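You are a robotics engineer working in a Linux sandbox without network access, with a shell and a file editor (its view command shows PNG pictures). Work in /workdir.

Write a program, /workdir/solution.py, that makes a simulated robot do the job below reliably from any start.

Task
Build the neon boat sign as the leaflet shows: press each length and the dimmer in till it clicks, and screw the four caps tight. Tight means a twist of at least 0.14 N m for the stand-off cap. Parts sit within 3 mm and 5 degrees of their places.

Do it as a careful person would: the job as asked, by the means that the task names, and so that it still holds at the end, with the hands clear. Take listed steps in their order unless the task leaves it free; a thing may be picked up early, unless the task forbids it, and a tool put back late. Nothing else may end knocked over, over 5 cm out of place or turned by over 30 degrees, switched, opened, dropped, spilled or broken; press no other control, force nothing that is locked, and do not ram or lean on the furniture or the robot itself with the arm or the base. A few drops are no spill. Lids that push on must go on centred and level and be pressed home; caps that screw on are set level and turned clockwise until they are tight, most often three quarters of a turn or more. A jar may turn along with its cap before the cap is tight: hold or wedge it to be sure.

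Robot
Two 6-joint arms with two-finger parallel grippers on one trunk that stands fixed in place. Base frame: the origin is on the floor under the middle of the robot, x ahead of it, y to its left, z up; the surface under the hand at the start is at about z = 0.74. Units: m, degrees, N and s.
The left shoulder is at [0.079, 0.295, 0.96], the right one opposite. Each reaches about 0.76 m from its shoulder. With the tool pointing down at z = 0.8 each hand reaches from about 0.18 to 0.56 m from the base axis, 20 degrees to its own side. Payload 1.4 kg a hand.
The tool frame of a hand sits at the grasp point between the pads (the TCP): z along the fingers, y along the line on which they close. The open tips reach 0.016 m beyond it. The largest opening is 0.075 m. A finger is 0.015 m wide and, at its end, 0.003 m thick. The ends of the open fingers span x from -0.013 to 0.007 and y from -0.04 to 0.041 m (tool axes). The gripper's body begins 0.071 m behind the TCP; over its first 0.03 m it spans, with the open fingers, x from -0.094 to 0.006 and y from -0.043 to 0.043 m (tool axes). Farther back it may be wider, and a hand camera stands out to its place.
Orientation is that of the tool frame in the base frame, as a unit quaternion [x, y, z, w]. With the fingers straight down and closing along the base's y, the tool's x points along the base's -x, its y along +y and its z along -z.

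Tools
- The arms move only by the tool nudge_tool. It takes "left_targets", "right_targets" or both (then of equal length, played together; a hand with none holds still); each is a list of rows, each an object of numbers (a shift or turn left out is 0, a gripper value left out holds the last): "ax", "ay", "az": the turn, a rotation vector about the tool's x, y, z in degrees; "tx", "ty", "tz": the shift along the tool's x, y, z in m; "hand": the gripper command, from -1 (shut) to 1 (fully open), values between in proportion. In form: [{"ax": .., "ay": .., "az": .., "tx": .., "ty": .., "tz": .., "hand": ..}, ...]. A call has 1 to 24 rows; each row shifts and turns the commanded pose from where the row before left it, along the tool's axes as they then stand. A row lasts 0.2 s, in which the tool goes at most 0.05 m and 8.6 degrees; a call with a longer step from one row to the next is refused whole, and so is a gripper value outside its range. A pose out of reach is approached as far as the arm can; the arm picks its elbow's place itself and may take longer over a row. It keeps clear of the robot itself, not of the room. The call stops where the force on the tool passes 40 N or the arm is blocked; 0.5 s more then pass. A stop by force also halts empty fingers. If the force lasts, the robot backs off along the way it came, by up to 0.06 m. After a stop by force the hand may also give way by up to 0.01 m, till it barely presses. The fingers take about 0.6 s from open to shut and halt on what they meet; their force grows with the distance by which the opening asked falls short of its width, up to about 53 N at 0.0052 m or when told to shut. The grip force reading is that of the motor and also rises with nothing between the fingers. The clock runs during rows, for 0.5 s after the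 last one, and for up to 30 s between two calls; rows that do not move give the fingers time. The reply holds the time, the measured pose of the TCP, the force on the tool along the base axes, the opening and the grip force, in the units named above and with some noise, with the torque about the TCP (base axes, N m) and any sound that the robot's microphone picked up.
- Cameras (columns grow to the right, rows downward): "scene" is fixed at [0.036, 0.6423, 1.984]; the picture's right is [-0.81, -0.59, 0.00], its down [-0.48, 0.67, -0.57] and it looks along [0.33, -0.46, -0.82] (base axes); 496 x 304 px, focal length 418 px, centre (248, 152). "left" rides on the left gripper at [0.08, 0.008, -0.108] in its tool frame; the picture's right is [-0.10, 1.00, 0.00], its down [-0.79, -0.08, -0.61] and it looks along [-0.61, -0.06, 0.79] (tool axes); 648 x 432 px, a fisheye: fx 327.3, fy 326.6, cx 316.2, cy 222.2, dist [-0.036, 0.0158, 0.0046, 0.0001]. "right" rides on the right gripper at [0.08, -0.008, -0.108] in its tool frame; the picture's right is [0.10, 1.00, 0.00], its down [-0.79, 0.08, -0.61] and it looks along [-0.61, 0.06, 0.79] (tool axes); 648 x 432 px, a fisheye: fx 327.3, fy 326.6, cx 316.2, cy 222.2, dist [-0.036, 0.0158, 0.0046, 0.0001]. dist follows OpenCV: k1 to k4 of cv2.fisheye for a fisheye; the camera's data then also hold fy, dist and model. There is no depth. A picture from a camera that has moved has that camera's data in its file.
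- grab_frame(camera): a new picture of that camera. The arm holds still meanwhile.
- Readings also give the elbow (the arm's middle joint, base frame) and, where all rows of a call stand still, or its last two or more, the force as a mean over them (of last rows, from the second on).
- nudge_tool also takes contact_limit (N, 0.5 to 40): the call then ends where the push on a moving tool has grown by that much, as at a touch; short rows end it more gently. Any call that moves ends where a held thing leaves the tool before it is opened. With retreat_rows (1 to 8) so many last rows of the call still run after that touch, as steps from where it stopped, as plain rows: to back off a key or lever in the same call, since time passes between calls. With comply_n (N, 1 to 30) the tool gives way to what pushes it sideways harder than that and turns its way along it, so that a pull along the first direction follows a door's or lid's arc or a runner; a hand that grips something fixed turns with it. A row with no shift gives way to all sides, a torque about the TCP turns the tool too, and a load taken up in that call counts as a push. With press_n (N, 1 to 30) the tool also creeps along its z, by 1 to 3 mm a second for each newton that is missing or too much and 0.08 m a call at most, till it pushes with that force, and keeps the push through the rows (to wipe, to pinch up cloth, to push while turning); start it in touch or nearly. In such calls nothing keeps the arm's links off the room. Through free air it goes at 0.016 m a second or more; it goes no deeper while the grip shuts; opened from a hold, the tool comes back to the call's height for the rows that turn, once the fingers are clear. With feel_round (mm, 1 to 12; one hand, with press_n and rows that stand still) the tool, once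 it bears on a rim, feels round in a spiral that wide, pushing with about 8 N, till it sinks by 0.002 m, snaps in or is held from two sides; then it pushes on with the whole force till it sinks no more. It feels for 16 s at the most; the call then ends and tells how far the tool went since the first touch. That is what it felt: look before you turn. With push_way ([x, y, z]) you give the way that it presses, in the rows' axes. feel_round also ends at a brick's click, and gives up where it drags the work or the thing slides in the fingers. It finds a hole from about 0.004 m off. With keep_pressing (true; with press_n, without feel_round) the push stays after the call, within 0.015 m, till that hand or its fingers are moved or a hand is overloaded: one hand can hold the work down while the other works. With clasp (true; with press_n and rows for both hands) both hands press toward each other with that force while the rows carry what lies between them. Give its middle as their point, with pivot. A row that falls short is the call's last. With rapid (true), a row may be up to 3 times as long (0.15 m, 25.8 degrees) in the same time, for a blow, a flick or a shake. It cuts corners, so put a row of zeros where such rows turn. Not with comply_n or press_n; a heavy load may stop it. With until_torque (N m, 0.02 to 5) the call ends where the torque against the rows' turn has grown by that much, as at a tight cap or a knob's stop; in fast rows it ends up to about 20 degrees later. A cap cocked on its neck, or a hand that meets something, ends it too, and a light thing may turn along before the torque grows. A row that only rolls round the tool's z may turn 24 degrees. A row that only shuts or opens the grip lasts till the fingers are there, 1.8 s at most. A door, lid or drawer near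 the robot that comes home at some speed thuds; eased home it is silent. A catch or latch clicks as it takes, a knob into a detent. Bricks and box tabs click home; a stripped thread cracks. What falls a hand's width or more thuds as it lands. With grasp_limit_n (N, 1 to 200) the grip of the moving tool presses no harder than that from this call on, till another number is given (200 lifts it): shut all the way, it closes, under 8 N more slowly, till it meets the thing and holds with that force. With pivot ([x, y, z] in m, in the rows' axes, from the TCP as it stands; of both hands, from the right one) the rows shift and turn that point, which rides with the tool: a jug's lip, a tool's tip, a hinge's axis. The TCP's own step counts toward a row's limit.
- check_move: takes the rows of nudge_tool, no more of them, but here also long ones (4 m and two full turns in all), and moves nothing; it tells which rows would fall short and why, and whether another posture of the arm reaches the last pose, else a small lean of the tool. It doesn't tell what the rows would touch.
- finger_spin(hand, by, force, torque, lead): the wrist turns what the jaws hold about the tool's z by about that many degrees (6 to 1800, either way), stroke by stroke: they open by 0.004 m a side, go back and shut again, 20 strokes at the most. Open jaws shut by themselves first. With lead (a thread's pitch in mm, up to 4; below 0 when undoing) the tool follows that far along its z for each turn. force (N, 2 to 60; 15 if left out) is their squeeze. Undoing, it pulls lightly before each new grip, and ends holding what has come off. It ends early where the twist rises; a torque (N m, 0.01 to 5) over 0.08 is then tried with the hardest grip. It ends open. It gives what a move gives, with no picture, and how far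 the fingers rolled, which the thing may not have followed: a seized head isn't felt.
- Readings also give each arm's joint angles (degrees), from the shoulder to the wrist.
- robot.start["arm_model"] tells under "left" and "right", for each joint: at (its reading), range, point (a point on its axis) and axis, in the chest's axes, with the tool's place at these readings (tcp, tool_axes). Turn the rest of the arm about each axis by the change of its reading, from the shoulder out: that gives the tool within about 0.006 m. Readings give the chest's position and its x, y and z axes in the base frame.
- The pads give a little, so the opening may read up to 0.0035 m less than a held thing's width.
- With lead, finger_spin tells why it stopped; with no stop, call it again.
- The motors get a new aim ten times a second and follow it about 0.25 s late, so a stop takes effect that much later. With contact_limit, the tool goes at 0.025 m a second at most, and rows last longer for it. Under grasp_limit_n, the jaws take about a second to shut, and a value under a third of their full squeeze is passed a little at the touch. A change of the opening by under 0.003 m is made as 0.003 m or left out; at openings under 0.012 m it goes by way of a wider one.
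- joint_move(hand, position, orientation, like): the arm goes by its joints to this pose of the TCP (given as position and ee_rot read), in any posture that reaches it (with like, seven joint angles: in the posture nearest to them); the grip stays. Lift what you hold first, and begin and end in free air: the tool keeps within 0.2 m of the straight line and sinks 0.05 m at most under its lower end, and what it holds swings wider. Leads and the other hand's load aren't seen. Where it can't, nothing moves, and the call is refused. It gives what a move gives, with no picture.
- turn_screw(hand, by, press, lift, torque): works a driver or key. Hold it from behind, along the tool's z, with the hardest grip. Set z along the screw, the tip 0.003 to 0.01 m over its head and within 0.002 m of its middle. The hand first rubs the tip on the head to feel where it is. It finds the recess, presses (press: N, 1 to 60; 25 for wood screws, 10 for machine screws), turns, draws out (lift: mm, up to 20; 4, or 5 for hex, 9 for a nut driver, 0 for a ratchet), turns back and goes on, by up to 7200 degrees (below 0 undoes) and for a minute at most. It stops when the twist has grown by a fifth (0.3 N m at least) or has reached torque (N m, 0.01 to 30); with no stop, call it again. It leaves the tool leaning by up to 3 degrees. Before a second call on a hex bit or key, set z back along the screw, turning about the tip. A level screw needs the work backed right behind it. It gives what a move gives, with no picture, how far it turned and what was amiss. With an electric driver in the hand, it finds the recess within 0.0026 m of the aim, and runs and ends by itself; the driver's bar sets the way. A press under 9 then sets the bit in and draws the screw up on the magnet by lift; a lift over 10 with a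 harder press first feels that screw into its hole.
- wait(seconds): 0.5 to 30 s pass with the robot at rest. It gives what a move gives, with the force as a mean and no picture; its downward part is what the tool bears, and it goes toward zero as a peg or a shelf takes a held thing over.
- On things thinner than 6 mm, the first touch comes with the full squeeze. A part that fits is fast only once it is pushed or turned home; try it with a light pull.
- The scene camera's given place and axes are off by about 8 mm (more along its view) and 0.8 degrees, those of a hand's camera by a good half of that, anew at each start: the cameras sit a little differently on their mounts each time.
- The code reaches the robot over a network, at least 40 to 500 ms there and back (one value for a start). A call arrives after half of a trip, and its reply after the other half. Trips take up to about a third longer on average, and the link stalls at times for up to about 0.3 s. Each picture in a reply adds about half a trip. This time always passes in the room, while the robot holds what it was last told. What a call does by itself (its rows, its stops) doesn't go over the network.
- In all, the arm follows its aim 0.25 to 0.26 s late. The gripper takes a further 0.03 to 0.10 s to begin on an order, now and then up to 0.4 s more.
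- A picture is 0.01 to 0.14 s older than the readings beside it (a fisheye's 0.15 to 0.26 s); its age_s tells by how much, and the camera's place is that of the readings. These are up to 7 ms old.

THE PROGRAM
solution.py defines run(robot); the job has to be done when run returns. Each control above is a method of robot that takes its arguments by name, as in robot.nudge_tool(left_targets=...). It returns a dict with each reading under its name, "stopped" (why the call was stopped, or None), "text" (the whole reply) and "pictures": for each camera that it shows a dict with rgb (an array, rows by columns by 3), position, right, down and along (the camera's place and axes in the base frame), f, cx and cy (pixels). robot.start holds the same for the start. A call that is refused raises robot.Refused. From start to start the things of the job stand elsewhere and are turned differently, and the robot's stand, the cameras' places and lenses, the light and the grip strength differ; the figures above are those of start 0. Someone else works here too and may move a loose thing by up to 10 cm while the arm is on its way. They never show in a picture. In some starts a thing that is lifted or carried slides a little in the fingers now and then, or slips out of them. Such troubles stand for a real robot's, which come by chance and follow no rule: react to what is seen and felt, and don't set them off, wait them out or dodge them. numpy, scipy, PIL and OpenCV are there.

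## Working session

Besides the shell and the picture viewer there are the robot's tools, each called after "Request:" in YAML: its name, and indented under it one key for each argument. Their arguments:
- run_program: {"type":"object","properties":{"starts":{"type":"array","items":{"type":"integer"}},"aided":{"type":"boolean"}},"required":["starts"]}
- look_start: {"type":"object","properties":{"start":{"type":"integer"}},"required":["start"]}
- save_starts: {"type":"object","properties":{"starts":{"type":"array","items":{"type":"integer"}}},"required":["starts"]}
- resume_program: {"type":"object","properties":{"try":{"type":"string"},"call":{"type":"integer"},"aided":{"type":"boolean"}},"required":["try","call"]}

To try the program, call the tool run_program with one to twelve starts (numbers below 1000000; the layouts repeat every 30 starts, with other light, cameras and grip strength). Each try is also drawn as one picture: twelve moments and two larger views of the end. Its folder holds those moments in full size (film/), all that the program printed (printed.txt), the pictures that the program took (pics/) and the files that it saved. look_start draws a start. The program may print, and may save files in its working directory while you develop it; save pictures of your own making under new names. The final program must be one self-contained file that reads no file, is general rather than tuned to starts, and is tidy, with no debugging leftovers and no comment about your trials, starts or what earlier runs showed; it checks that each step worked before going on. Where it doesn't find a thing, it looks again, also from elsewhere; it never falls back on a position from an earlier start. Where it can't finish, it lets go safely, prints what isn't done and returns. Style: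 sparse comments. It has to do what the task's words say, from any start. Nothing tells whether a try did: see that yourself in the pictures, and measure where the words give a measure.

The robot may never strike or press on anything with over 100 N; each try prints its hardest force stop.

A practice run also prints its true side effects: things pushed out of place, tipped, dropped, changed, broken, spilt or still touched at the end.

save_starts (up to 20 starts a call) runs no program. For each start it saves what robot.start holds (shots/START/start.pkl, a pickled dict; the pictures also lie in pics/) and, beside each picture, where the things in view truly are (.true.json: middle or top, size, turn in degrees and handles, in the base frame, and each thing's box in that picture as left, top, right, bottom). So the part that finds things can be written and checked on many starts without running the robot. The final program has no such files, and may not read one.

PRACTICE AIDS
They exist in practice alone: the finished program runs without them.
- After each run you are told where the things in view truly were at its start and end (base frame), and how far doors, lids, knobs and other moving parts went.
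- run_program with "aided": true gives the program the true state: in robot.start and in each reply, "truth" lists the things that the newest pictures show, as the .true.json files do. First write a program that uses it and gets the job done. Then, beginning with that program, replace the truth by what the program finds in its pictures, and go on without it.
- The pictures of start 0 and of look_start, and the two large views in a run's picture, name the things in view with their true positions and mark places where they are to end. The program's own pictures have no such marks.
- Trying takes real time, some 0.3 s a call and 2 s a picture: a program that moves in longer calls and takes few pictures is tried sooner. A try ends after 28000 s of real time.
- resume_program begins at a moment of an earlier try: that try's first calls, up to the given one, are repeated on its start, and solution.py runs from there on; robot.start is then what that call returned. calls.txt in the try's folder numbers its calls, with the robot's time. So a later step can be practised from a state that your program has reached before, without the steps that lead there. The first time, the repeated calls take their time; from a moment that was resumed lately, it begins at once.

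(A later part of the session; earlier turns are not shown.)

View /workdir/tmp/m.png

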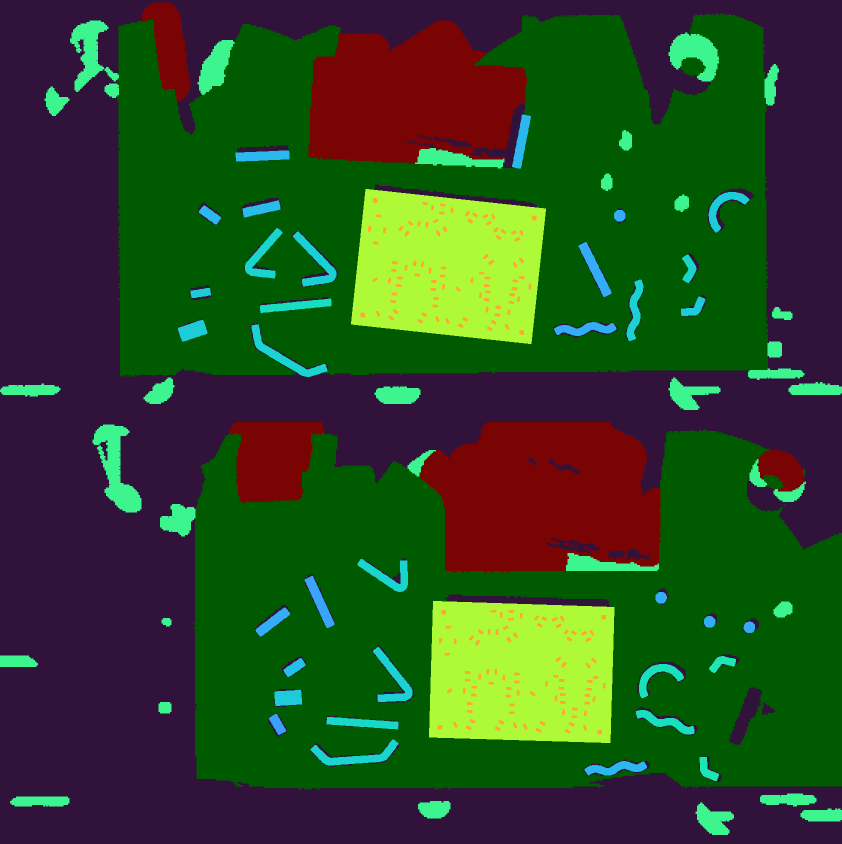

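```bash
cd /workdir; ls; wc -l src/* dev/*; cat src/10_geom.py src/20_shapes.py | cut -c1-220
```

```text
dev
pics
runs
shots
solution.py
src
start0
tmp
   164 src/10_geom.py
   140 src/20_shapes.py
   376 src/30_vision.py
   248 src/40_arm.py
   140 src/50_bench.py
   198 src/60_plan.py
   116 src/70_hands.py
   188 src/80_work.py
    49 src/90_job.py
    20 dev/an.py
   102 dev/ba.py
    53 dev/base0.py
    71 dev/base1.py
     1 dev/brief.sh
     5 dev/build.py
    29 dev/cam.py
    21 dev/fing.py
    44 dev/fing2.py
    48 dev/harness.py
     7 dev/load.py
   111 dev/mock.py
    41 dev/plantest.py
    26 dev/replay.py
     5 dev/sub.py
     7 dev/truth.py
    53 dev/x1.py
    24 dev/x2.py
    26 dev/x3.py
    40 dev/x4.py
    23 dev/x5.py
    17 dev/x6.py
     6 dev/x7.py
  2399 total
"""Builds the neon boat sign with two arms, working from the hand cameras."""
import functools

import cv2
import numpy as np
from scipy.spatial.transform import Rotation

TABLE_Z = 0.74
BOARD_Z = 0.7665
UP = np.array([0.0, 0.0, 1.0])
DOWN = np.diag([-1.0, 1.0, -1.0])
SIDE = {'left': 1, 'right': -1}


class Trouble(Exception):
    """A step did not work out; it may be tried again."""


# ---------------------------------------------------------------- geometry

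def pose(rot=None, pos=(0.0, 0.0, 0.0)):
    rot, pos = np.eye(3) if rot is None else np.asarray(rot), np.asarray(pos, float)
    out = np.zeros(np.broadcast_shapes(rot.shape[:-2], pos.shape[:-1]) + (4, 4))
    out[..., :3, :3], out[..., :3, 3], out[..., 3, 3] = rot, pos, 1
    return out


def turn(axis, degrees):
    a = np.radians(degrees)
    i, j = (axis + 1) % 3, (axis + 2) % 3
    out = np.zeros(np.shape(a) + (3, 3))
    out[..., axis, axis] = 1
    out[..., i, i] = out[..., j, j] = np.cos(a)
    out[..., j, i], out[..., i, j] = np.sin(a), -np.sin(a)
    return out


def inv(m):
    rot = np.swapaxes(m[..., :3, :3], -1, -2)
    return pose(rot, -(rot @ m[..., :3, 3:])[..., 0])


def apply(m, points):
    points = np.asarray(points, float)
    if m.ndim == 2:
        return points @ m[:3, :3].T + m[:3, 3]
    return points @ np.swapaxes(m[..., :3, :3], -1, -2) + m[..., None, :3, 3]


def twist(x):
    return pose(Rotation.from_rotvec(x[3:]).as_matrix(), x[:3])


def untwist(m):
    return np.concatenate([m[..., :3, 3], Rotation.from_matrix(m[..., :3, :3]).as_rotvec()], -1)


def shifted(m, offset):
    out = np.array(m)
    out[..., :3, 3] += offset
    return out


def flat_pose(x, y, z, yaw):
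    return pose(turn(2, yaw), np.stack(np.broadcast_arrays(x, y, z), -1))


def yaw_of(m):
    return np.degrees(np.arctan2(m[..., 1, 0], m[..., 0, 0]))


def unit(v):
    return v / np.maximum(np.linalg.norm(v, axis=-1, keepdims=True), 1e-12)


def norm(v):
    return np.linalg.norm(v, axis=-1)


def angle_between(a, b):
    return np.degrees(np.arccos(np.clip(np.sum(unit(a) * unit(b), -1), -1, 1)))


def blend(a, b, count):
    """Poses on the straight way from a to b, without a."""
    t = np.arange(1, count + 1)[:, None] / count
    spin = untwist(inv(a) @ b)[3:]
    return pose(a[:3, :3] @ Rotation.from_rotvec(spin * t).as_matrix(), a[:3, 3] + t * (b[:3, 3] - a[:3, 3]))


def grid(*axes):
    return np.stack(np.meshgrid(*axes, indexing='ij'), -1).reshape(-1, len(axes))


# ---------------------------------------------------------------- kinematics

JOINT_AXES = (2, 1, 1, 1, 2, 0)
LINKS = ((0.02, 0, 0), (0, 0, 0.264), (0.245, 0, 0.06), (0.0741, 0, 0), (0, 0, 0))
FLANGE = pose([[0, 0, 1], [0, 1, 0], [-1, 0, 0]], (0.1663, 0, -0.044))
LINK_MASSES = ((1, 1.47, (0, 0, 0.13)), (2, 0.98, (0.12, 0, 0.055)), (3, 0.47, (0.055, 0, 0.03)),
               (4, 0.4, (0, 0, 0)), (5, 0.75, (0.07, 0, -0.01)))


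def arm_root(hand):
    return np.array([0.06, 0.3 * SIDE[hand], 0.96])


def link_frames(hand, q):
    frames = [pose(turn(2, q[..., 0]), arm_root(hand))]
    for j in range(1, 6):
        frames.append(frames[-1] @ pose(turn(JOINT_AXES[j], q[..., j]), LINKS[j - 1]))
    return frames


def forward(hand, q):
    return link_frames(hand, q)[-1] @ FLANGE


def inverse(hand, m):
    """Joint angles for tool poses; NaN where the arm is too short."""
    rot = m[..., :3, :3]
    wrist = m[..., :3, 3] - 0.1663 * rot[..., 2] - 0.044 * rot[..., 0] - arm_root(hand)
    q1 = np.degrees(np.arctan2(wrist[..., 1], wrist[..., 0]))
    local = turn(2, -q1) @ rot
    q5 = np.degrees(np.arcsin(np.clip(local[..., 1, 2], -1, 1)))
    pitch = np.arctan2(-local[..., 2, 2], local[..., 0, 2])
    rest = turn(2, -q5) @ turn(1, -np.degrees(pitch)) @ local
    q6 = np.degrees(np.arctan2(rest[..., 2, 1], rest[..., 1, 1]))
    out = np.hypot(wrist[..., 0], wrist[..., 1]) - 0.02 - 0.0741 * np.cos(pitch)
    high = wrist[..., 2] + 0.0741 * np.sin(pitch)
    a, b, d = 0.264, np.hypot(0.245, 0.06), np.hypot(out, high)
    with np.errstate(invalid='ignore'):
        q2 = np.degrees(np.arctan2(out, high) - np.arccos((a * a + d * d - b * b) / (2 * a * d)))
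        q3 = np.degrees(np.pi / 2 - np.arccos((a * a + b * b - d * d) / (2 * a * b)) + np.arctan2(0.06, 0.245))
    return np.stack([q1, q2, q3, np.degrees(pitch) - q2 - q3, q5, q6], -1)


def jacobian(hand, q, point=None):
    """Rows: shift of the point (m) and turn (rad) for one radian of each joint."""
    frames = link_frames(hand, q)
    point = (frames[-1] @ FLANGE)[..., :3, 3] if point is None else point
    axes = [f[..., :3, a] for f, a in zip(frames, JOINT_AXES)]
    return np.stack([np.concatenate([np.cross(a, point - f[..., :3, 3]), a], -1) for a, f in zip(axes, frames)], -1)


def weight_torque(hand, q):
    frames = link_frames(hand, q)
    torque, mass, moment = np.zeros(np.shape(q)), 0.0, 0.0
    for j, m, centre in LINK_MASSES[::-1]:
        mass += m
        moment = moment + m * (frames[j][..., :3, :3] @ np.array(centre, float) + frames[j][..., :3, 3])
        lever, axis = moment - mass * frames[j][..., :3, 3], frames[j][..., :3, JOINT_AXES[j]]
        torque[..., j] = 9.81 * (lever[..., 0] * axis[..., 1] - lever[..., 1] * axis[..., 0])
    return torque


def read_joints(hand, reply):
    """Joint readings, sharpened by the finer reading of the tool's position."""
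    j, side = reply[hand + '_joint angles'], SIDE[hand]
    q = np.array([-side * j[0], j[1], j[3] - 90, j[4], side * (j[5] - 90), -side * j[6]])
    jac = np.radians(jacobian(hand, q)[:3])
    miss = np.array(reply[hand + '_position']) - forward(hand, q)[:3, 3]
    return q + jac.T @ np.linalg.solve(jac @ jac.T + np.eye(3) * 0.002 ** 2, miss)

# ---------------------------------------------------------------- the kit (mm; board: x right, y up)

MM = 0.001
BOARD_HALF = np.array([0.18, 0.135])
CLIP_HEIGHT, SEAT_HEIGHT = 0.009, 0.002
D_SECTION = np.array([(-6, 4.5), (-6, 0), (-2, 0), (2, 0), (6, 0), (6, 4.5)]
                     + [(6 * np.cos(a), 9 + 6 * np.sin(a)) for a in np.linspace(0, np.pi, 9)]) * MM


def resample(line, step):
    run = np.concatenate([[0], np.cumsum(norm(np.diff(line, axis=0)))])
    at = np.linspace(0, run[-1], max(int(round(run[-1] / step)), 1) + 1)
    return np.stack([np.interp(at, run, column) for column in line.T], 1)


def filleted(corners, radius):
    corners = np.array(corners, float)
    out = [corners[0]]
    for a, b, c in zip(corners, corners[1:], corners[2:]):
        u, v = unit(a - b), unit(c - b)
        half = np.arccos(u @ v) / 2
        centre = b + unit(u + v) * radius / np.sin(half)
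        spokes = [b + w * radius / np.tan(half) - centre for w in (u, v)]
        out += list(centre + radius * unit(np.linspace(*spokes, 16)))
    return np.array(out + [corners[-1]])


def tangents(line):
    return unit(np.gradient(line, axis=0))


def sweep(line, section):
    across = np.cross(UP, tangents(line))
    return line[:, None] + across[:, None] * section[:, :1] + UP * section[:, 1:]


class Shape:
    """A solid made of rings, resting on z = 0, with the line along which it can be gripped."""

    def __init__(self, name, colour, rings, line, width, turns=(0,)):
        self.name, self.colour, self.rings, self.line, self.width, self.turns = name, colour, rings, line, width, turns
        self.points = rings.reshape(-1, 3)
        self.height, self.radius = self.points[:, 2].max(), norm(self.points[:, :2]).max()
        self.upright, self.on_side, self.to_upright = self, None, np.eye(4)
        along, around = np.diff(rings, axis=0), np.roll(rings, -1, 1) - rings
        faces = unit(np.cross(around[:-1] + around[1:], along + np.roll(along, -1, 1)))
        edges = [(rings[:-1] + along / 2, along, faces, np.roll(faces, 1, 1))]
        for end, sign in ((0, -1), (-1, 1)):
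            lid = np.broadcast_to(sign * unit(along[end].mean(0)), faces[end].shape)
            edges.append((rings[end] + around[end] / 2, around[end], faces[end], lid))
        self.edges = [np.concatenate([e[i].reshape(-1, 3) for e in edges]) for i in range(4)]
        self.end = np.repeat([0, 1, 2], [e[0].size // 3 for e in edges])

    def outline(self, eye):
        """Points of the silhouette seen from the eye, the outward directions there, and the end that each is on."""
        at, along, first, second = self.edges
        rim = np.sum((eye - at) * first, 1) * np.sum((eye - at) * second, 1) < 0
        out = unit(np.cross(along[rim], eye - at[rim]))
        return at[rim], out * np.sign(np.sum(out * (first + second)[rim], 1, keepdims=True)), self.end[rim]

    def squashed(self, grasp, scale):
        """The shape as it looks when it gives between the pads."""
        rings = apply(grasp, apply(inv(grasp), self.rings) * (1, scale, 1))
        return Shape(self.name, self.colour, rings, self.line, self.width)


def make_length(name, colour, path, turns=(0,)):
    line = resample(np.c_[path, np.zeros(len(path))] * MM, 0.004)
    shape = Shape(name, colour, sweep(line, D_SECTION), line, 0.012, turns)
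    if len(path) == 2:
        lay = pose(turn(0, 90), (0, 0.0075, 0.006))
        shape.on_side = Shape(name, colour, apply(lay, shape.rings), line, 0.015)
        shape.on_side.upright, shape.on_side.to_upright = shape, lay
    return shape


def make_straight(name, colour, length):
    return make_length(name, colour, [(-length / 2, 0), (length / 2, 0)], (0, 180))


def make_dimmer():
    line = np.linspace((-0.025, 0, 0), (0.025, 0, 0), 13)
    section = resample(np.array([(-13, 0), (13, 0), (13, 15), (-13, 15), (-13, 0)]) * MM, 0.0041)[:-1]
    return Shape('dimmer', 'grey', sweep(line, section), line, 0.026, (0, 180))


def make_cap():
    rim = turn(2, np.arange(0, 360, 15)) @ (0.01, 0, 0)
    return Shape('cap', 'grey', rim + np.linspace(0, 0.012, 4)[:, None, None] * UP, np.zeros((1, 3)), 0.02)


class Place:
    """Where a part belongs on the board, and the clips that take it."""

    def __init__(self, shape, x, y, clips=(), yaw=0):
        self.shape, self.seat = shape, flat_pose(x * MM, y * MM, SEAT_HEIGHT, yaw)
        self.clips, self.state = np.reshape(clips, (-1, 2)) * MM, 'empty'


def make_places():
    """The leaflet's steps, in their order."""
    u, a = np.linspace(-58, 58, 117), np.linspace(0, np.pi, 90)
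    wave = make_length('wave', 'blue', np.c_[u, 4.9 * np.sin(u * np.pi / 29)], (0, 180))
    hull = make_length('hull', 'red', filleted([(-82, 15), (-56, -15), (56, -15), (82, 15)], 18))
    jib = make_length('jib', 'green', filleted([(28, 44), (-34, -44), (28, -44)], 9))
    mainsail = make_length('mainsail', 'pink', filleted([(-32, 49), (38, -49), (-32, -49)], 9))
    sun = make_length('sun', 'orange', np.c_[40 * np.cos(a), 40 * np.sin(a) - 20])
    gull = make_length('gull', 'white', filleted([(-24, 7.5), (0, -8), (24, 7.5)], 9))
    cap = make_cap()
    return [Place(wave, -70, -108, [(-29, 0), (29, 0)]), Place(wave, 70, -108, [(-29, 0), (29, 0)]),
            Place(hull, -60, -59, [(-42, -15), (42, -15)]),
            Place(make_straight('deck line', 'white', 104), -60, -41, [(-34.5, 0), (34.5, 0)]),
            Place(make_straight('mast', 'white', 140), -60, 48, [(-49, 0), (30.5, 0)], 90),
            Place(make_straight('pennant', 'red', 36), -25, 113, [(0, 0)]),
            Place(jib, -114, 32, [(17.5, 28.5), (6, -44)]),
            Place(mainsail, -2, 37, [(-19.5, 31.5), (-7.5, -49)]),
            Place(make_straight('horizon', 'purple', 112), 108, -22, [(-28, 0), (28, 0)]),
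            Place(sun, 108, 16, [(-30, 6.7), (30, 6.7)]),
            Place(make_straight('long gleam', 'yellow', 72), 108, -50, [(-24.5, 0), (24.5, 0)]),
            Place(make_straight('short gleam', 'yellow', 40), 108, -78, [(0, 0)]),
            Place(gull, 52, 100.5, [(-14.6, 1), (14.6, 1)]), Place(gull, 112, 74.4, [(-14.6, 1), (14.6, 1)]),
            Place(make_dimmer(), -150, 58, [(0, 0)], 90)] + [Place(cap, x, y) for x, y in grid((160, -160), (-115, 115))]


# ---------------------------------------------------------------- the hand (tool frame)

MOUNT = {'left': pose(Rotation.from_matrix([[-0.0972, -0.7871, -0.6091], [0.9953, -0.0768, -0.0596],
                                            [0.0002, -0.6121, 0.7908]]).as_matrix(), (0.0798, 0.0079, -0.1073)),
         'right': pose(Rotation.from_matrix([[0.0978, -0.787, -0.6091], [0.9952, 0.0773, 0.06],
                                             [-0.0002, -0.6121, 0.7908]]).as_matrix(), (0.0799, -0.0079, -0.1073))}
FINGER_CORNERS = np.array([
    [(5.94, 0, 16), (6.41, 2.37, 16), (6.41, 7.23, -11.49), (6.51, 23.21, -50), (-4.49, -0.82, 16), (-46.71, 1.56, -31.18)],
    [(5.25, 0, 16), (6.62, 2.87, 16), (6.34, 7.87, -11.12), (6.62, 23.69, -50), (-4.43, -0.13, 16), (-46.81, 2.18, -31.08)]]) * MM
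FINGER_RINGS = np.array([[(6.4, 0, z), (6.4, thick, z), (back, thick, z), (back, 0, z)] for z, thick, back in
                         ((16, 2.7, -4.5), (-11.3, 7.6, -29), (-31, 15.6, -47), (-50, 23.5, -52), (-71, 24, -52))]) * MM
WIDE_OPEN = 0.075


def finger(points, side, opening):
    return (points + np.array([0, opening / 2, 0])) * np.array([1, side, 1])
```

```bash
cd /workdir; cat src/30_vision.py
```

```text
# ---------------------------------------------------------------- pictures

TABLE_RGB = np.array([76.0, 130.0, 102.0])
COLOURS = {  # hue from, to; saturation from, to; least brightness
    'table': (136, 168, 0.27, 0.54, 35), 'red': (-14, 15, 0.48, 1, 65), 'orange': (16, 41, 0.55, 1, 115),
    'yellow': (43, 72, 0.42, 1, 100), 'green': (105, 141, 0.54, 1, 65), 'blue': (196, 225, 0.58, 1, 85),
    'purple': (255, 298, 0.35, 1, 75), 'pink': (310, 348, 0.22, 0.75, 100), 'white': (0, 360, 0, 0.22, 135),
    'grey': (0, 360, 0, 0.2, 72), 'floor': (195, 235, 0.25, 0.7, 45)}


def sample(image, at):
    at = np.asarray(at, np.float32)
    return cv2.remap(image, at[..., 0], at[..., 1], cv2.INTER_LINEAR)


def disc(radius):
    return cv2.getStructuringElement(cv2.MORPH_ELLIPSE, (2 * radius + 1,) * 2)


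def table_gain(rgb, otherwise):
    """Channel gains that give the green table top its usual colour."""
    pixels = rgb[:340:3, ::3].reshape(-1, 3).astype(float)
    r, g, b = pixels.T
    green = (g > 1.35 * r) & (g < 2.2 * r) & (g > 1.1 * b) & (g < 1.55 * b) & (g > 60)
    return TABLE_RGB / np.median(pixels[green], 0) if green.sum() > 600 else otherwise


class Picture:
    def __init__(self, shot, gain, mount, opening):
        self.focal, self.centre = np.array([shot['f'], shot['fy']]), np.array([shot['cx'], shot['cy']])
        self.dist, self.opening, self.masks = shot['dist'], opening, {}
        self.rgb = cv2.GaussianBlur(shot['rgb'].astype(np.float32), (0, 0), 0.7) * gain.astype(np.float32)
        self.hsv = cv2.cvtColor(self.rgb, cv2.COLOR_RGB2HSV)
        self.camera = self.tool = None
        self.set_mount(mount)

    def set_mount(self, mount):
        self.mount = mount
        clear = np.zeros(self.rgb.shape[:2], np.uint8)
        cv2.circle(clear, tuple(int(c) for c in self.centre), int(1.07 * self.focal[0]), 1, -1)
        slides = grid((0.008, -0.05), np.linspace(-0.062, 0.062, 5), (-0.052, -0.09))
        solids = [slides] + [finger(FINGER_RINGS[i:i + 2].reshape(-1, 3), side, self.opening)
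                             for side in (1, -1) for i in range(3)]
        for solid in solids:
            cv2.fillConvexPoly(clear, cv2.convexHull(self.project(apply(inv(mount), solid)).astype(np.int32)), 0)
        self.clear = cv2.erode(clear, disc(4), borderValue=0).astype(np.float32)

    def place(self, tool):
        self.tool, self.camera = tool, tool @ self.mount

    def project(self, points):
        off = np.maximum(norm(points[..., :2]), 1e-9)
        angle = np.minimum(np.arctan2(off, points[..., 2]), 1.5)
        bent = angle * np.polyval([*self.dist[::-1], 1], angle ** 2)
        return points[..., :2] * (bent / off)[..., None] * self.focal + self.centre

    def mask(self, colour):
        if colour not in self.masks:
            low, high, pale, strong, dim = COLOURS[colour]
            hue, saturation, value = np.moveaxis(self.hsv, -1, 0)
            self.masks[colour] = (((hue - low) % 360 <= high - low) & (saturation >= pale)
                                  & (saturation <= strong) & (value >= dim)).astype(np.float32)
        return self.masks[colour]

    def pixels(self, frame, points):
        return self.project(apply(inv(self.camera) @ frame, points))


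def plane_points(half, step, z=0.0):
    x, y = (np.arange(-h, h + step / 2, step) for h in half)
    return np.stack(np.broadcast_arrays(x, y[:, None], z), -1)


# ---------------------------------------------------------------- fitting models to edges

def profiles(picture, to_camera, points, across, reach):
    """Pixel rows across the given points, in half-pixel steps, and a pixel's size at each."""
    at, across = apply(to_camera, points), across @ to_camera[:3, :3].T
    size = norm(at) / picture.focal[0]
    steps = np.arange(-2 * reach, 2 * reach + 1) / 2
    return picture.project(at[:, None] + (across * size[:, None])[:, None] * steps[:, None]), size, steps


def summit(strength, choice, steps):
    rows, best = np.arange(len(choice)), choice.argmax(1).clip(2, len(steps) - 3)
    a, b, c = (strength[rows, best + d] for d in (-2, 0, 2))
    return steps[best] + np.clip(0.5 * (a - c) / np.minimum(a - 2 * b + c, -1e-6), -0.75, 0.75), choice[rows, best]


def measure_edges(picture, to_camera, points, across, reach, inside, clear):
    """Finds, across each point, where a mask ends. Gives offsets (px), pixel sizes, found and visible."""
    at, size, steps = profiles(picture, to_camera, points, across, reach + 3)
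    rgb, member, free = sample(picture.rgb, at), sample(inside, at), sample(clear, at)
    strength, steps = norm(rgb[:, 6:-2] - rgb[:, 2:-6]), steps[4:-4]
    gate = member[:, :-8] * (1 - member[:, 8:]) * free[:, :-8] * free[:, 8:]
    offset, score = summit(strength, np.minimum(strength, 30 + strength / 4) * gate * (1 - 0.3 * (steps / reach) ** 2), steps)
    return offset, size, score > 10, free[:, len(steps) // 2:len(steps) // 2 + 9].min(1) > 0.5


def measure_lines(picture, to_camera, points, across, reach, widths, clear):
    """The same for thin light lines of the given apparent widths."""
    at, size, steps = profiles(picture, to_camera, points, across, reach + 14)
    grey, free = sample(picture.rgb, at).min(-1), sample(clear, at)
    half = np.clip(np.rint(widths / size), 2, 11).astype(int)[:, None]
    rows, columns = np.arange(len(points))[:, None], np.arange(24, len(steps) - 24)
    left, right = grey[rows, columns - 2 * half], grey[rows, columns + 2 * half]
    strength = sum(grey[rows, columns + k * (half // 2)] for k in (-1, 0, 1)) / 3 - (left + right) / 2
    gate = (abs(left - right) < 0.5 * strength) * free[rows, columns - 2 * half] * free[rows, columns + 2 * half]
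    offset, score = summit(strength, np.minimum(strength, 20 + strength / 4) * gate, steps[columns])
    visible = (free[:, len(steps) // 2] > 0.5) & (widths / size > 1.2)
    return offset, size, (score > 11) & visible, visible


class Fit:
    """Refines a pose on measured edges. The guess is trusted as far as the spreads (m, degrees) about the pivot say."""

    def __init__(self, measure, guess, spreads, reaches, pivot=(0, 0, 0), start=None):
        prior = np.diag(1 / np.r_[spreads[:3], np.radians(spreads[3:])] ** 2)
        about = pose(None, pivot)
        self.pose = guess if start is None else start
        for reach in reaches:
            points, across, offset, size, found, visible, trust = (np.concatenate(c) for c in zip(*measure(self.pose, reach)))
            jac = (np.c_[across, np.cross(points - pivot, across)] / size[:, None])[found]
            away, step = untwist(inv(guess @ about) @ self.pose @ about), np.zeros(6)
            for scale in (reach, reach / 2, reach / 4, reach / 4):
                weight = trust[found] / (1 + ((offset[found] - jac @ step) / scale) ** 2) ** 2
                self.information = jac.T @ (jac * weight[:, None])
                step = np.linalg.solve(self.information + prior, jac.T @ (weight * offset[found]) - prior @ away)
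            self.pose = self.pose @ about @ twist(step) @ inv(about)
        miss = np.full(len(offset), 9.0)
        miss[found] = abs(offset[found] - jac @ step)
        self.count, self.visible = int((miss < 1.2).sum()), int((visible | found).sum())
        self.share = self.count / max(self.visible, 1)
        self.misfit = np.mean(np.minimum(miss[visible | found], 2) ** 2) if self.visible else 4.0
        self.covariance = np.linalg.inv(self.information + prior)
        self.surprise = (away + step) @ prior @ (away + step)


def shape_edges(picture, frame, shape, reach, clear=None, trust=1.0):
    to_camera = inv(picture.camera) @ frame
    points, across, _ = shape.outline(inv(to_camera)[:3, 3])
    clear = picture.clear if clear is None else clear
    found = measure_edges(picture, to_camera, points, across, reach, picture.mask(shape.colour), clear)
    return points, across, *found, np.full(len(points), trust)


def fit_shape(pictures, shape, guess, spreads, reaches, pivot=(0, 0, 0), start=None):
    return Fit(lambda frame, reach: [shape_edges(p, frame, shape, reach) for p in pictures],
               guess, spreads, reaches, pivot, start)


def fit_mount(hand, pictures):
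    """Finds the camera's true place on the hand from the outline of the fingers."""
    def outline(picture):
        points, across = [], []
        for corners, side in zip(FINGER_CORNERS, (SIDE[hand], -SIDE[hand])):
            c = finger(corners, side, picture.opening)
            for a, b, count, ends in ((0, 1, 2, 0.3), (1, 2, 7, 0.1), (2, 3, 10, 0.12), (5, 4, 14, 0.08)):
                at = c[a] + np.linspace(ends, 1 - ends, count)[:, None] * (c[b] - c[a])
                points.append(at)
                across.append(side * unit(np.cross(c[b] - c[a], at - eye)))
        return np.concatenate(points), np.concatenate(across)

    def measure(to_camera, reach):
        for p, (points, across) in zip(pictures, outlines):
            found = measure_edges(p, to_camera, points, across, reach, 1 - p.mask('table'), np.ones_like(p.clear))
            yield points, across, *found, np.ones(len(points))

    eye, nominal = MOUNT[hand][:3, 3], inv(MOUNT[hand])
    outlines = [outline(p) for p in pictures]
    sideways = np.arange(-10.5, 11, 1.5)
    shifts, score = grid(sideways, sideways, np.arange(-24, 25, 3)) @ nominal[:3, :3] * MM, 0
    for p, (points, across) in zip(pictures, outlines):
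        outer, inner = (sample(p.mask('table'), p.project(apply(nominal, points + side * across + shifts[:, None])))
                        for side in (MM, -MM))
        score = score + (outer - inner).sum(1)
    fit = Fit(measure, nominal, (0.006,) * 3 + (0.35,) * 3, (6, 4, 3, 3), eye,
              nominal @ pose(None, shifts[score.argmax()]))
    return inv(fit.pose) if fit.count > 30 * len(pictures) else None


# ---------------------------------------------------------------- seeing the board

def printed_lines(places):
    lines = [apply(p.seat, p.shape.line[1:-1]) * (1, 1, 0) for p in places if p.state == 'empty' and p.shape.width < 0.013]
    lines = [resample(line, 0.005) for line in lines] or [np.zeros((2, 3))]
    return np.concatenate(lines), np.concatenate([tangents(line) for line in lines])


def board_rim():
    t = np.linspace(-0.95, 0.95, 30)
    sides = [(np.c_[t, t * 0 + s], (0, s, 0)) for s in (1, -1)] + [(np.c_[t * 0 + s, t], (s, 0, 0)) for s in (1, -1)]
    points = np.concatenate([at * (BOARD_HALF - 0.0005) for at, _ in sides])
    return np.c_[points, np.zeros(len(points))], np.repeat([out for _, out in sides], len(t), 0).astype(float)


def covered(picture, solids):
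    """The picture's clear pixels, less those behind the given (pose, shape) pairs."""
    clear = picture.clear.astype(np.uint8)
    for frame, shape in solids:
        rings = picture.pixels(frame, shape.rings).astype(np.int32)
        for pair in zip(rings, rings[1:]):
            cv2.fillConvexPoly(clear, cv2.convexHull(np.concatenate(pair)), 0)
    return cv2.erode(clear, disc(2)).astype(np.float32)


def fit_board(picture, places, guess, spreads, reaches, held=(), start=None):
    lines, along = printed_lines(places)
    rim, outward = board_rim()
    seated = [p for p in places if p.state == 'seated' and p.shape.width < 0.013]
    clear = covered(picture, held)
    bare = covered(picture, [*held, *[(guess @ p.seat, p.shape) for p in places if p.state != 'empty']])

    def measure(frame, reach):
        to_camera = inv(picture.camera) @ frame
        eye = inv(to_camera)[:3, 3]
        across = unit(np.cross(along, lines - eye))
        widths = 0.003 * abs(np.sum(across * np.cross(UP, along), 1))
        yield lines, across, *measure_lines(picture, to_camera, lines, across, reach, widths, bare), np.full(len(lines), 2.0)
        far = np.sum((eye - rim) * outward, 1) < 0
        across = unit(np.cross(np.cross(UP, outward), eye - rim))[far]
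        found = measure_edges(picture, to_camera, rim[far], across, reach, 1 - picture.mask('table'), bare)
        yield rim[far], across, *found, np.full(far.sum(), 0.4)
        for p in seated:
            points, across, *found = shape_edges(picture, frame @ p.seat, p.shape, reach, clear, 0.4)
            yield apply(p.seat, points), across @ p.seat[:3, :3].T, *found

    return Fit(measure, guess, spreads, reaches, apply(inv(guess), picture.tool[:3, 3]), start)


def best_match(image, anchors, patterns, weights):
    """Lays each pattern of weighted points (in cells) at each anchor; gives the best score and anchor of each."""
    flat = np.array([1, image.shape[1]])
    anchors, patterns = np.rint(anchors).astype(int), np.rint(patterns).astype(int)
    scores = np.array([image.take((anchors @ flat)[:, None] + p, mode='clip') @ np.float32(weights) for p in patterns @ flat])
    return scores.max(1), anchors[scores.argmax(1)]


def spun(points, yaws):
    return apply(pose(turn(2, np.asarray(yaws, float))), points)[..., :2]


def align_board(picture, places, guess):
    """Slides, turns and scales the pattern of lines and parts till it lies on the picture."""
    step, half = 0.002, np.array([0.28, 0.24])
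    at = picture.pixels(guess, plane_points(half, step))
    light = cv2.morphologyEx(sample(picture.hsv[..., 2], at), cv2.MORPH_TOPHAT, disc(5))
    image = cv2.GaussianBlur(np.minimum(light, 30) * sample(picture.clear, at), (0, 0), 1.3)
    points = np.concatenate([apply(p.seat, p.shape.line[::2]) for p in places])
    scales, yaws = grid(np.arange(0.88, 1.13, 0.04), np.arange(-6, 7, 2)).T
    scores, cells = best_match(image, half / step + grid(*[np.arange(-24, 25, 2)] * 2),
                               spun(points, yaws) * scales[:, None, None] / step, np.ones(len(points)))
    best, eye = scores.argmax(), apply(inv(guess), picture.camera[:3, 3])
    return guess @ pose(turn(2, yaws[best]), eye + (np.r_[cells[best] * step - half, 0] - eye) / scales[best])


def find_board_near(picture, places, guesses):
    fits = [fit_board(picture, places, align_board(picture, places, g), (0.03,) * 3 + (5,) * 3, (10, 8, 6, 4, 3, 3))
            for g in guesses]
    best = max(fits, key=lambda f: f.count)
    return best if best.count > 90 and best.share > 0.6 else None


def search_board(picture, places):
    """Looks for the board anywhere on the table; gives its fit or None."""
    step, half, middle = 0.012, np.array([0.48, 0.66]), flat_pose(0.45, 0, BOARD_Z, 0)
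    at = picture.pixels(middle, plane_points(half, step))
    dark = ((picture.hsv[..., 2] < 85) & (picture.mask('table') + picture.mask('floor') == 0)).astype(np.float32)
    image = sample(cv2.blur((dark - picture.mask('table')) * picture.clear, (7, 7)), at)
    points, yaws = plane_points((0.21, 0.165), 0.03).reshape(-1, 3), np.arange(0, 180, 5)
    outside = (abs(points[:, :2]) - BOARD_HALF).max(1)
    scores, cells = best_match(image, grid(np.arange(20, 61), np.arange(20, 91)), spun(points, yaws) / step,
                               -np.sign(outside.round(3)))
    crosswise = abs((yaws - yaws[scores.argmax()]) % 180 - 90) < 45
    for best in (scores.argmax(), np.where(crosswise, scores, -np.inf).argmax()):
        fit = find_board_near(picture, places, [middle @ flat_pose(*cells[best] * step - half, 0, yaws[best] + about)
                                                for about in (0, 180)])
        if fit:
            return fit
    return None


# ---------------------------------------------------------------- seeing the parts

TABLE = flat_pose(0.5, 0, TABLE_Z, 0)
TABLE_HALF, CELL = (0.42, 0.84), 0.003
RESTING = (0.02, 0.02, 0.003, 0.3, 0.3, 20)


class Thing:
    """A loose part, and from how far away it was seen."""

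    def __init__(self, shape, frame, distance):
        self.shape, self.pose, self.distance = shape, frame, distance


@functools.cache
def pattern(shape):
    """Points on a part (weight 1) and around it (negative), from the middle of its line, for a number of yaws."""
    points = plane_points((shape.radius + 0.012,) * 2, 0.002).reshape(-1, 3)
    away = norm(points[:, None] - shape.line).min(1) - shape.width / 2
    if shape.width > 0.025:
        away = np.maximum(away, abs(points[:, 0]) - shape.line[-1, 0])
    inside, around = points[away < -0.001][::5], points[abs(away - 0.009) < 0.002][::5]
    anchor = shape.line[len(shape.line) // 2]
    yaws = np.arange(0, 1 if len(shape.line) == 1 else 360 // len(shape.turns), 7.5)
    return (yaws, spun(anchor[None], yaws)[:, 0], spun(np.r_[inside, around] - anchor, yaws) / CELL,
            np.r_[np.ones(len(inside)), np.full(len(around), -0.5)])


def fit_resting(pictures, shape, guess, reaches=(8, 5, 3, 3)):
    """Fits a part on the table; a straight length may stand on its foot or lie on either side."""
    guess, shape = flat_pose(*guess[:2, 3], TABLE_Z, yaw_of(guess)), shape.upright
    ways = [(shape, guess)]
    if shape.on_side:
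        ways += [(shape.on_side, guess @ pose(turn(2, half))) for half in (0, 180)]
    fits = [(s, fit_shape(pictures, s, g, RESTING, reaches)) for s, g in ways]
    return min(fits, key=lambda f: f[1].misfit)


def top_view(picture, height):
    """Where the cells of the table top lie in the picture, and which of them it shows well."""
    points = apply(shifted(TABLE, height * UP), plane_points(TABLE_HALF, CELL))
    at = picture.pixels(np.eye(4), points)
    rays = picture.camera[:3, 3] - points
    distance = norm(rays)
    return at, sample(picture.clear, at) * (distance < 0.6) * (rays[..., 2] > 0.4 * distance)


def find_parts(picture, shapes, skip):
    """The parts that the picture shows whole, outside the cells to be skipped."""
    at, clear = top_view(picture, 0.008)
    table, things = sample(picture.mask('table'), at) * clear, []
    for colour in sorted({s.colour for s in shapes} - {'white'}):
        kinds = [s for s in shapes if s.colour == colour or (s.colour, colour) == ('white', 'grey')]
        member = sample(picture.mask(colour), at) * clear * ~skip
        image = np.float32(member - table)
        blobs = cv2.morphologyEx(np.uint8(member > 0.5), cv2.MORPH_OPEN, np.ones((2, 2), np.uint8))
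        count, labels, boxes, _ = cv2.connectedComponentsWithStats(blobs)
        for label in range(1, count):
            x, y, w, h, area = boxes[label]
            if area > 1500 or table[max(y - 3, 0):y + h + 3, max(x - 3, 0):x + w + 3].sum() < 2 * (w + h):
                continue
            blob = cv2.dilate(np.uint8(labels[y:y + h, x:x + w] == label), disc(1))
            cells = np.argwhere(blob)[:, ::-1] + (x, y)
            for _ in range(3):
                thing = (image[cells[:, 1], cells[:, 0]] > 0.5).sum() > 20 and match_blob(picture, kinds, image, cells)
                if not thing:
                    break
                things.append(thing)
                line = apply(inv(TABLE) @ thing.pose, thing.shape.line)[:, :2]
                cells = cells[norm(cells[:, None] * CELL - TABLE_HALF - line).min(1) > thing.shape.width / 2 + 0.012]
    return things


def match_blob(picture, kinds, image, cells):
    """Explains a blob, or a piece of it, by the kind of part that fits best."""
    matches = []
    for shape in kinds:
        yaws, anchors, points, weights = pattern(shape)
        scores, at = best_match(image, cells[::1 + len(cells) // 150], points, weights)
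        best = scores.argmax()
        if scores[best] > 0.55 * abs(weights).sum():
            matches.append((scores[best], shape, TABLE @ flat_pose(*at[best] * CELL - TABLE_HALF - anchors[best], 0, yaws[best])))
    for _, shape, guess in sorted(matches, key=lambda m: -m[0])[:2]:
        shape, fit = fit_resting([picture], shape, guess)
        if is_whole(picture, shape, fit.pose) and abs(fit.pose[2, 3] - TABLE_Z) < 0.009:
            return Thing(shape, fit.pose, norm(fit.pose[:3, 3] - picture.camera[:3, 3]))
    return None


def is_whole(picture, shape, frame):
    """Whether the part's outline shows all round, at both its ends too."""
    _, _, offset, _, found, _, _ = shape_edges(picture, frame, shape, 3)
    good, end = found & (abs(offset) < 1.5), shape.outline(apply(inv(frame), picture.camera[:3, 3]))[2]
    return good.mean() > 0.7 and all(good[end == e].sum() >= 0.55 * (end == e).sum() for e in (1, 2))
```

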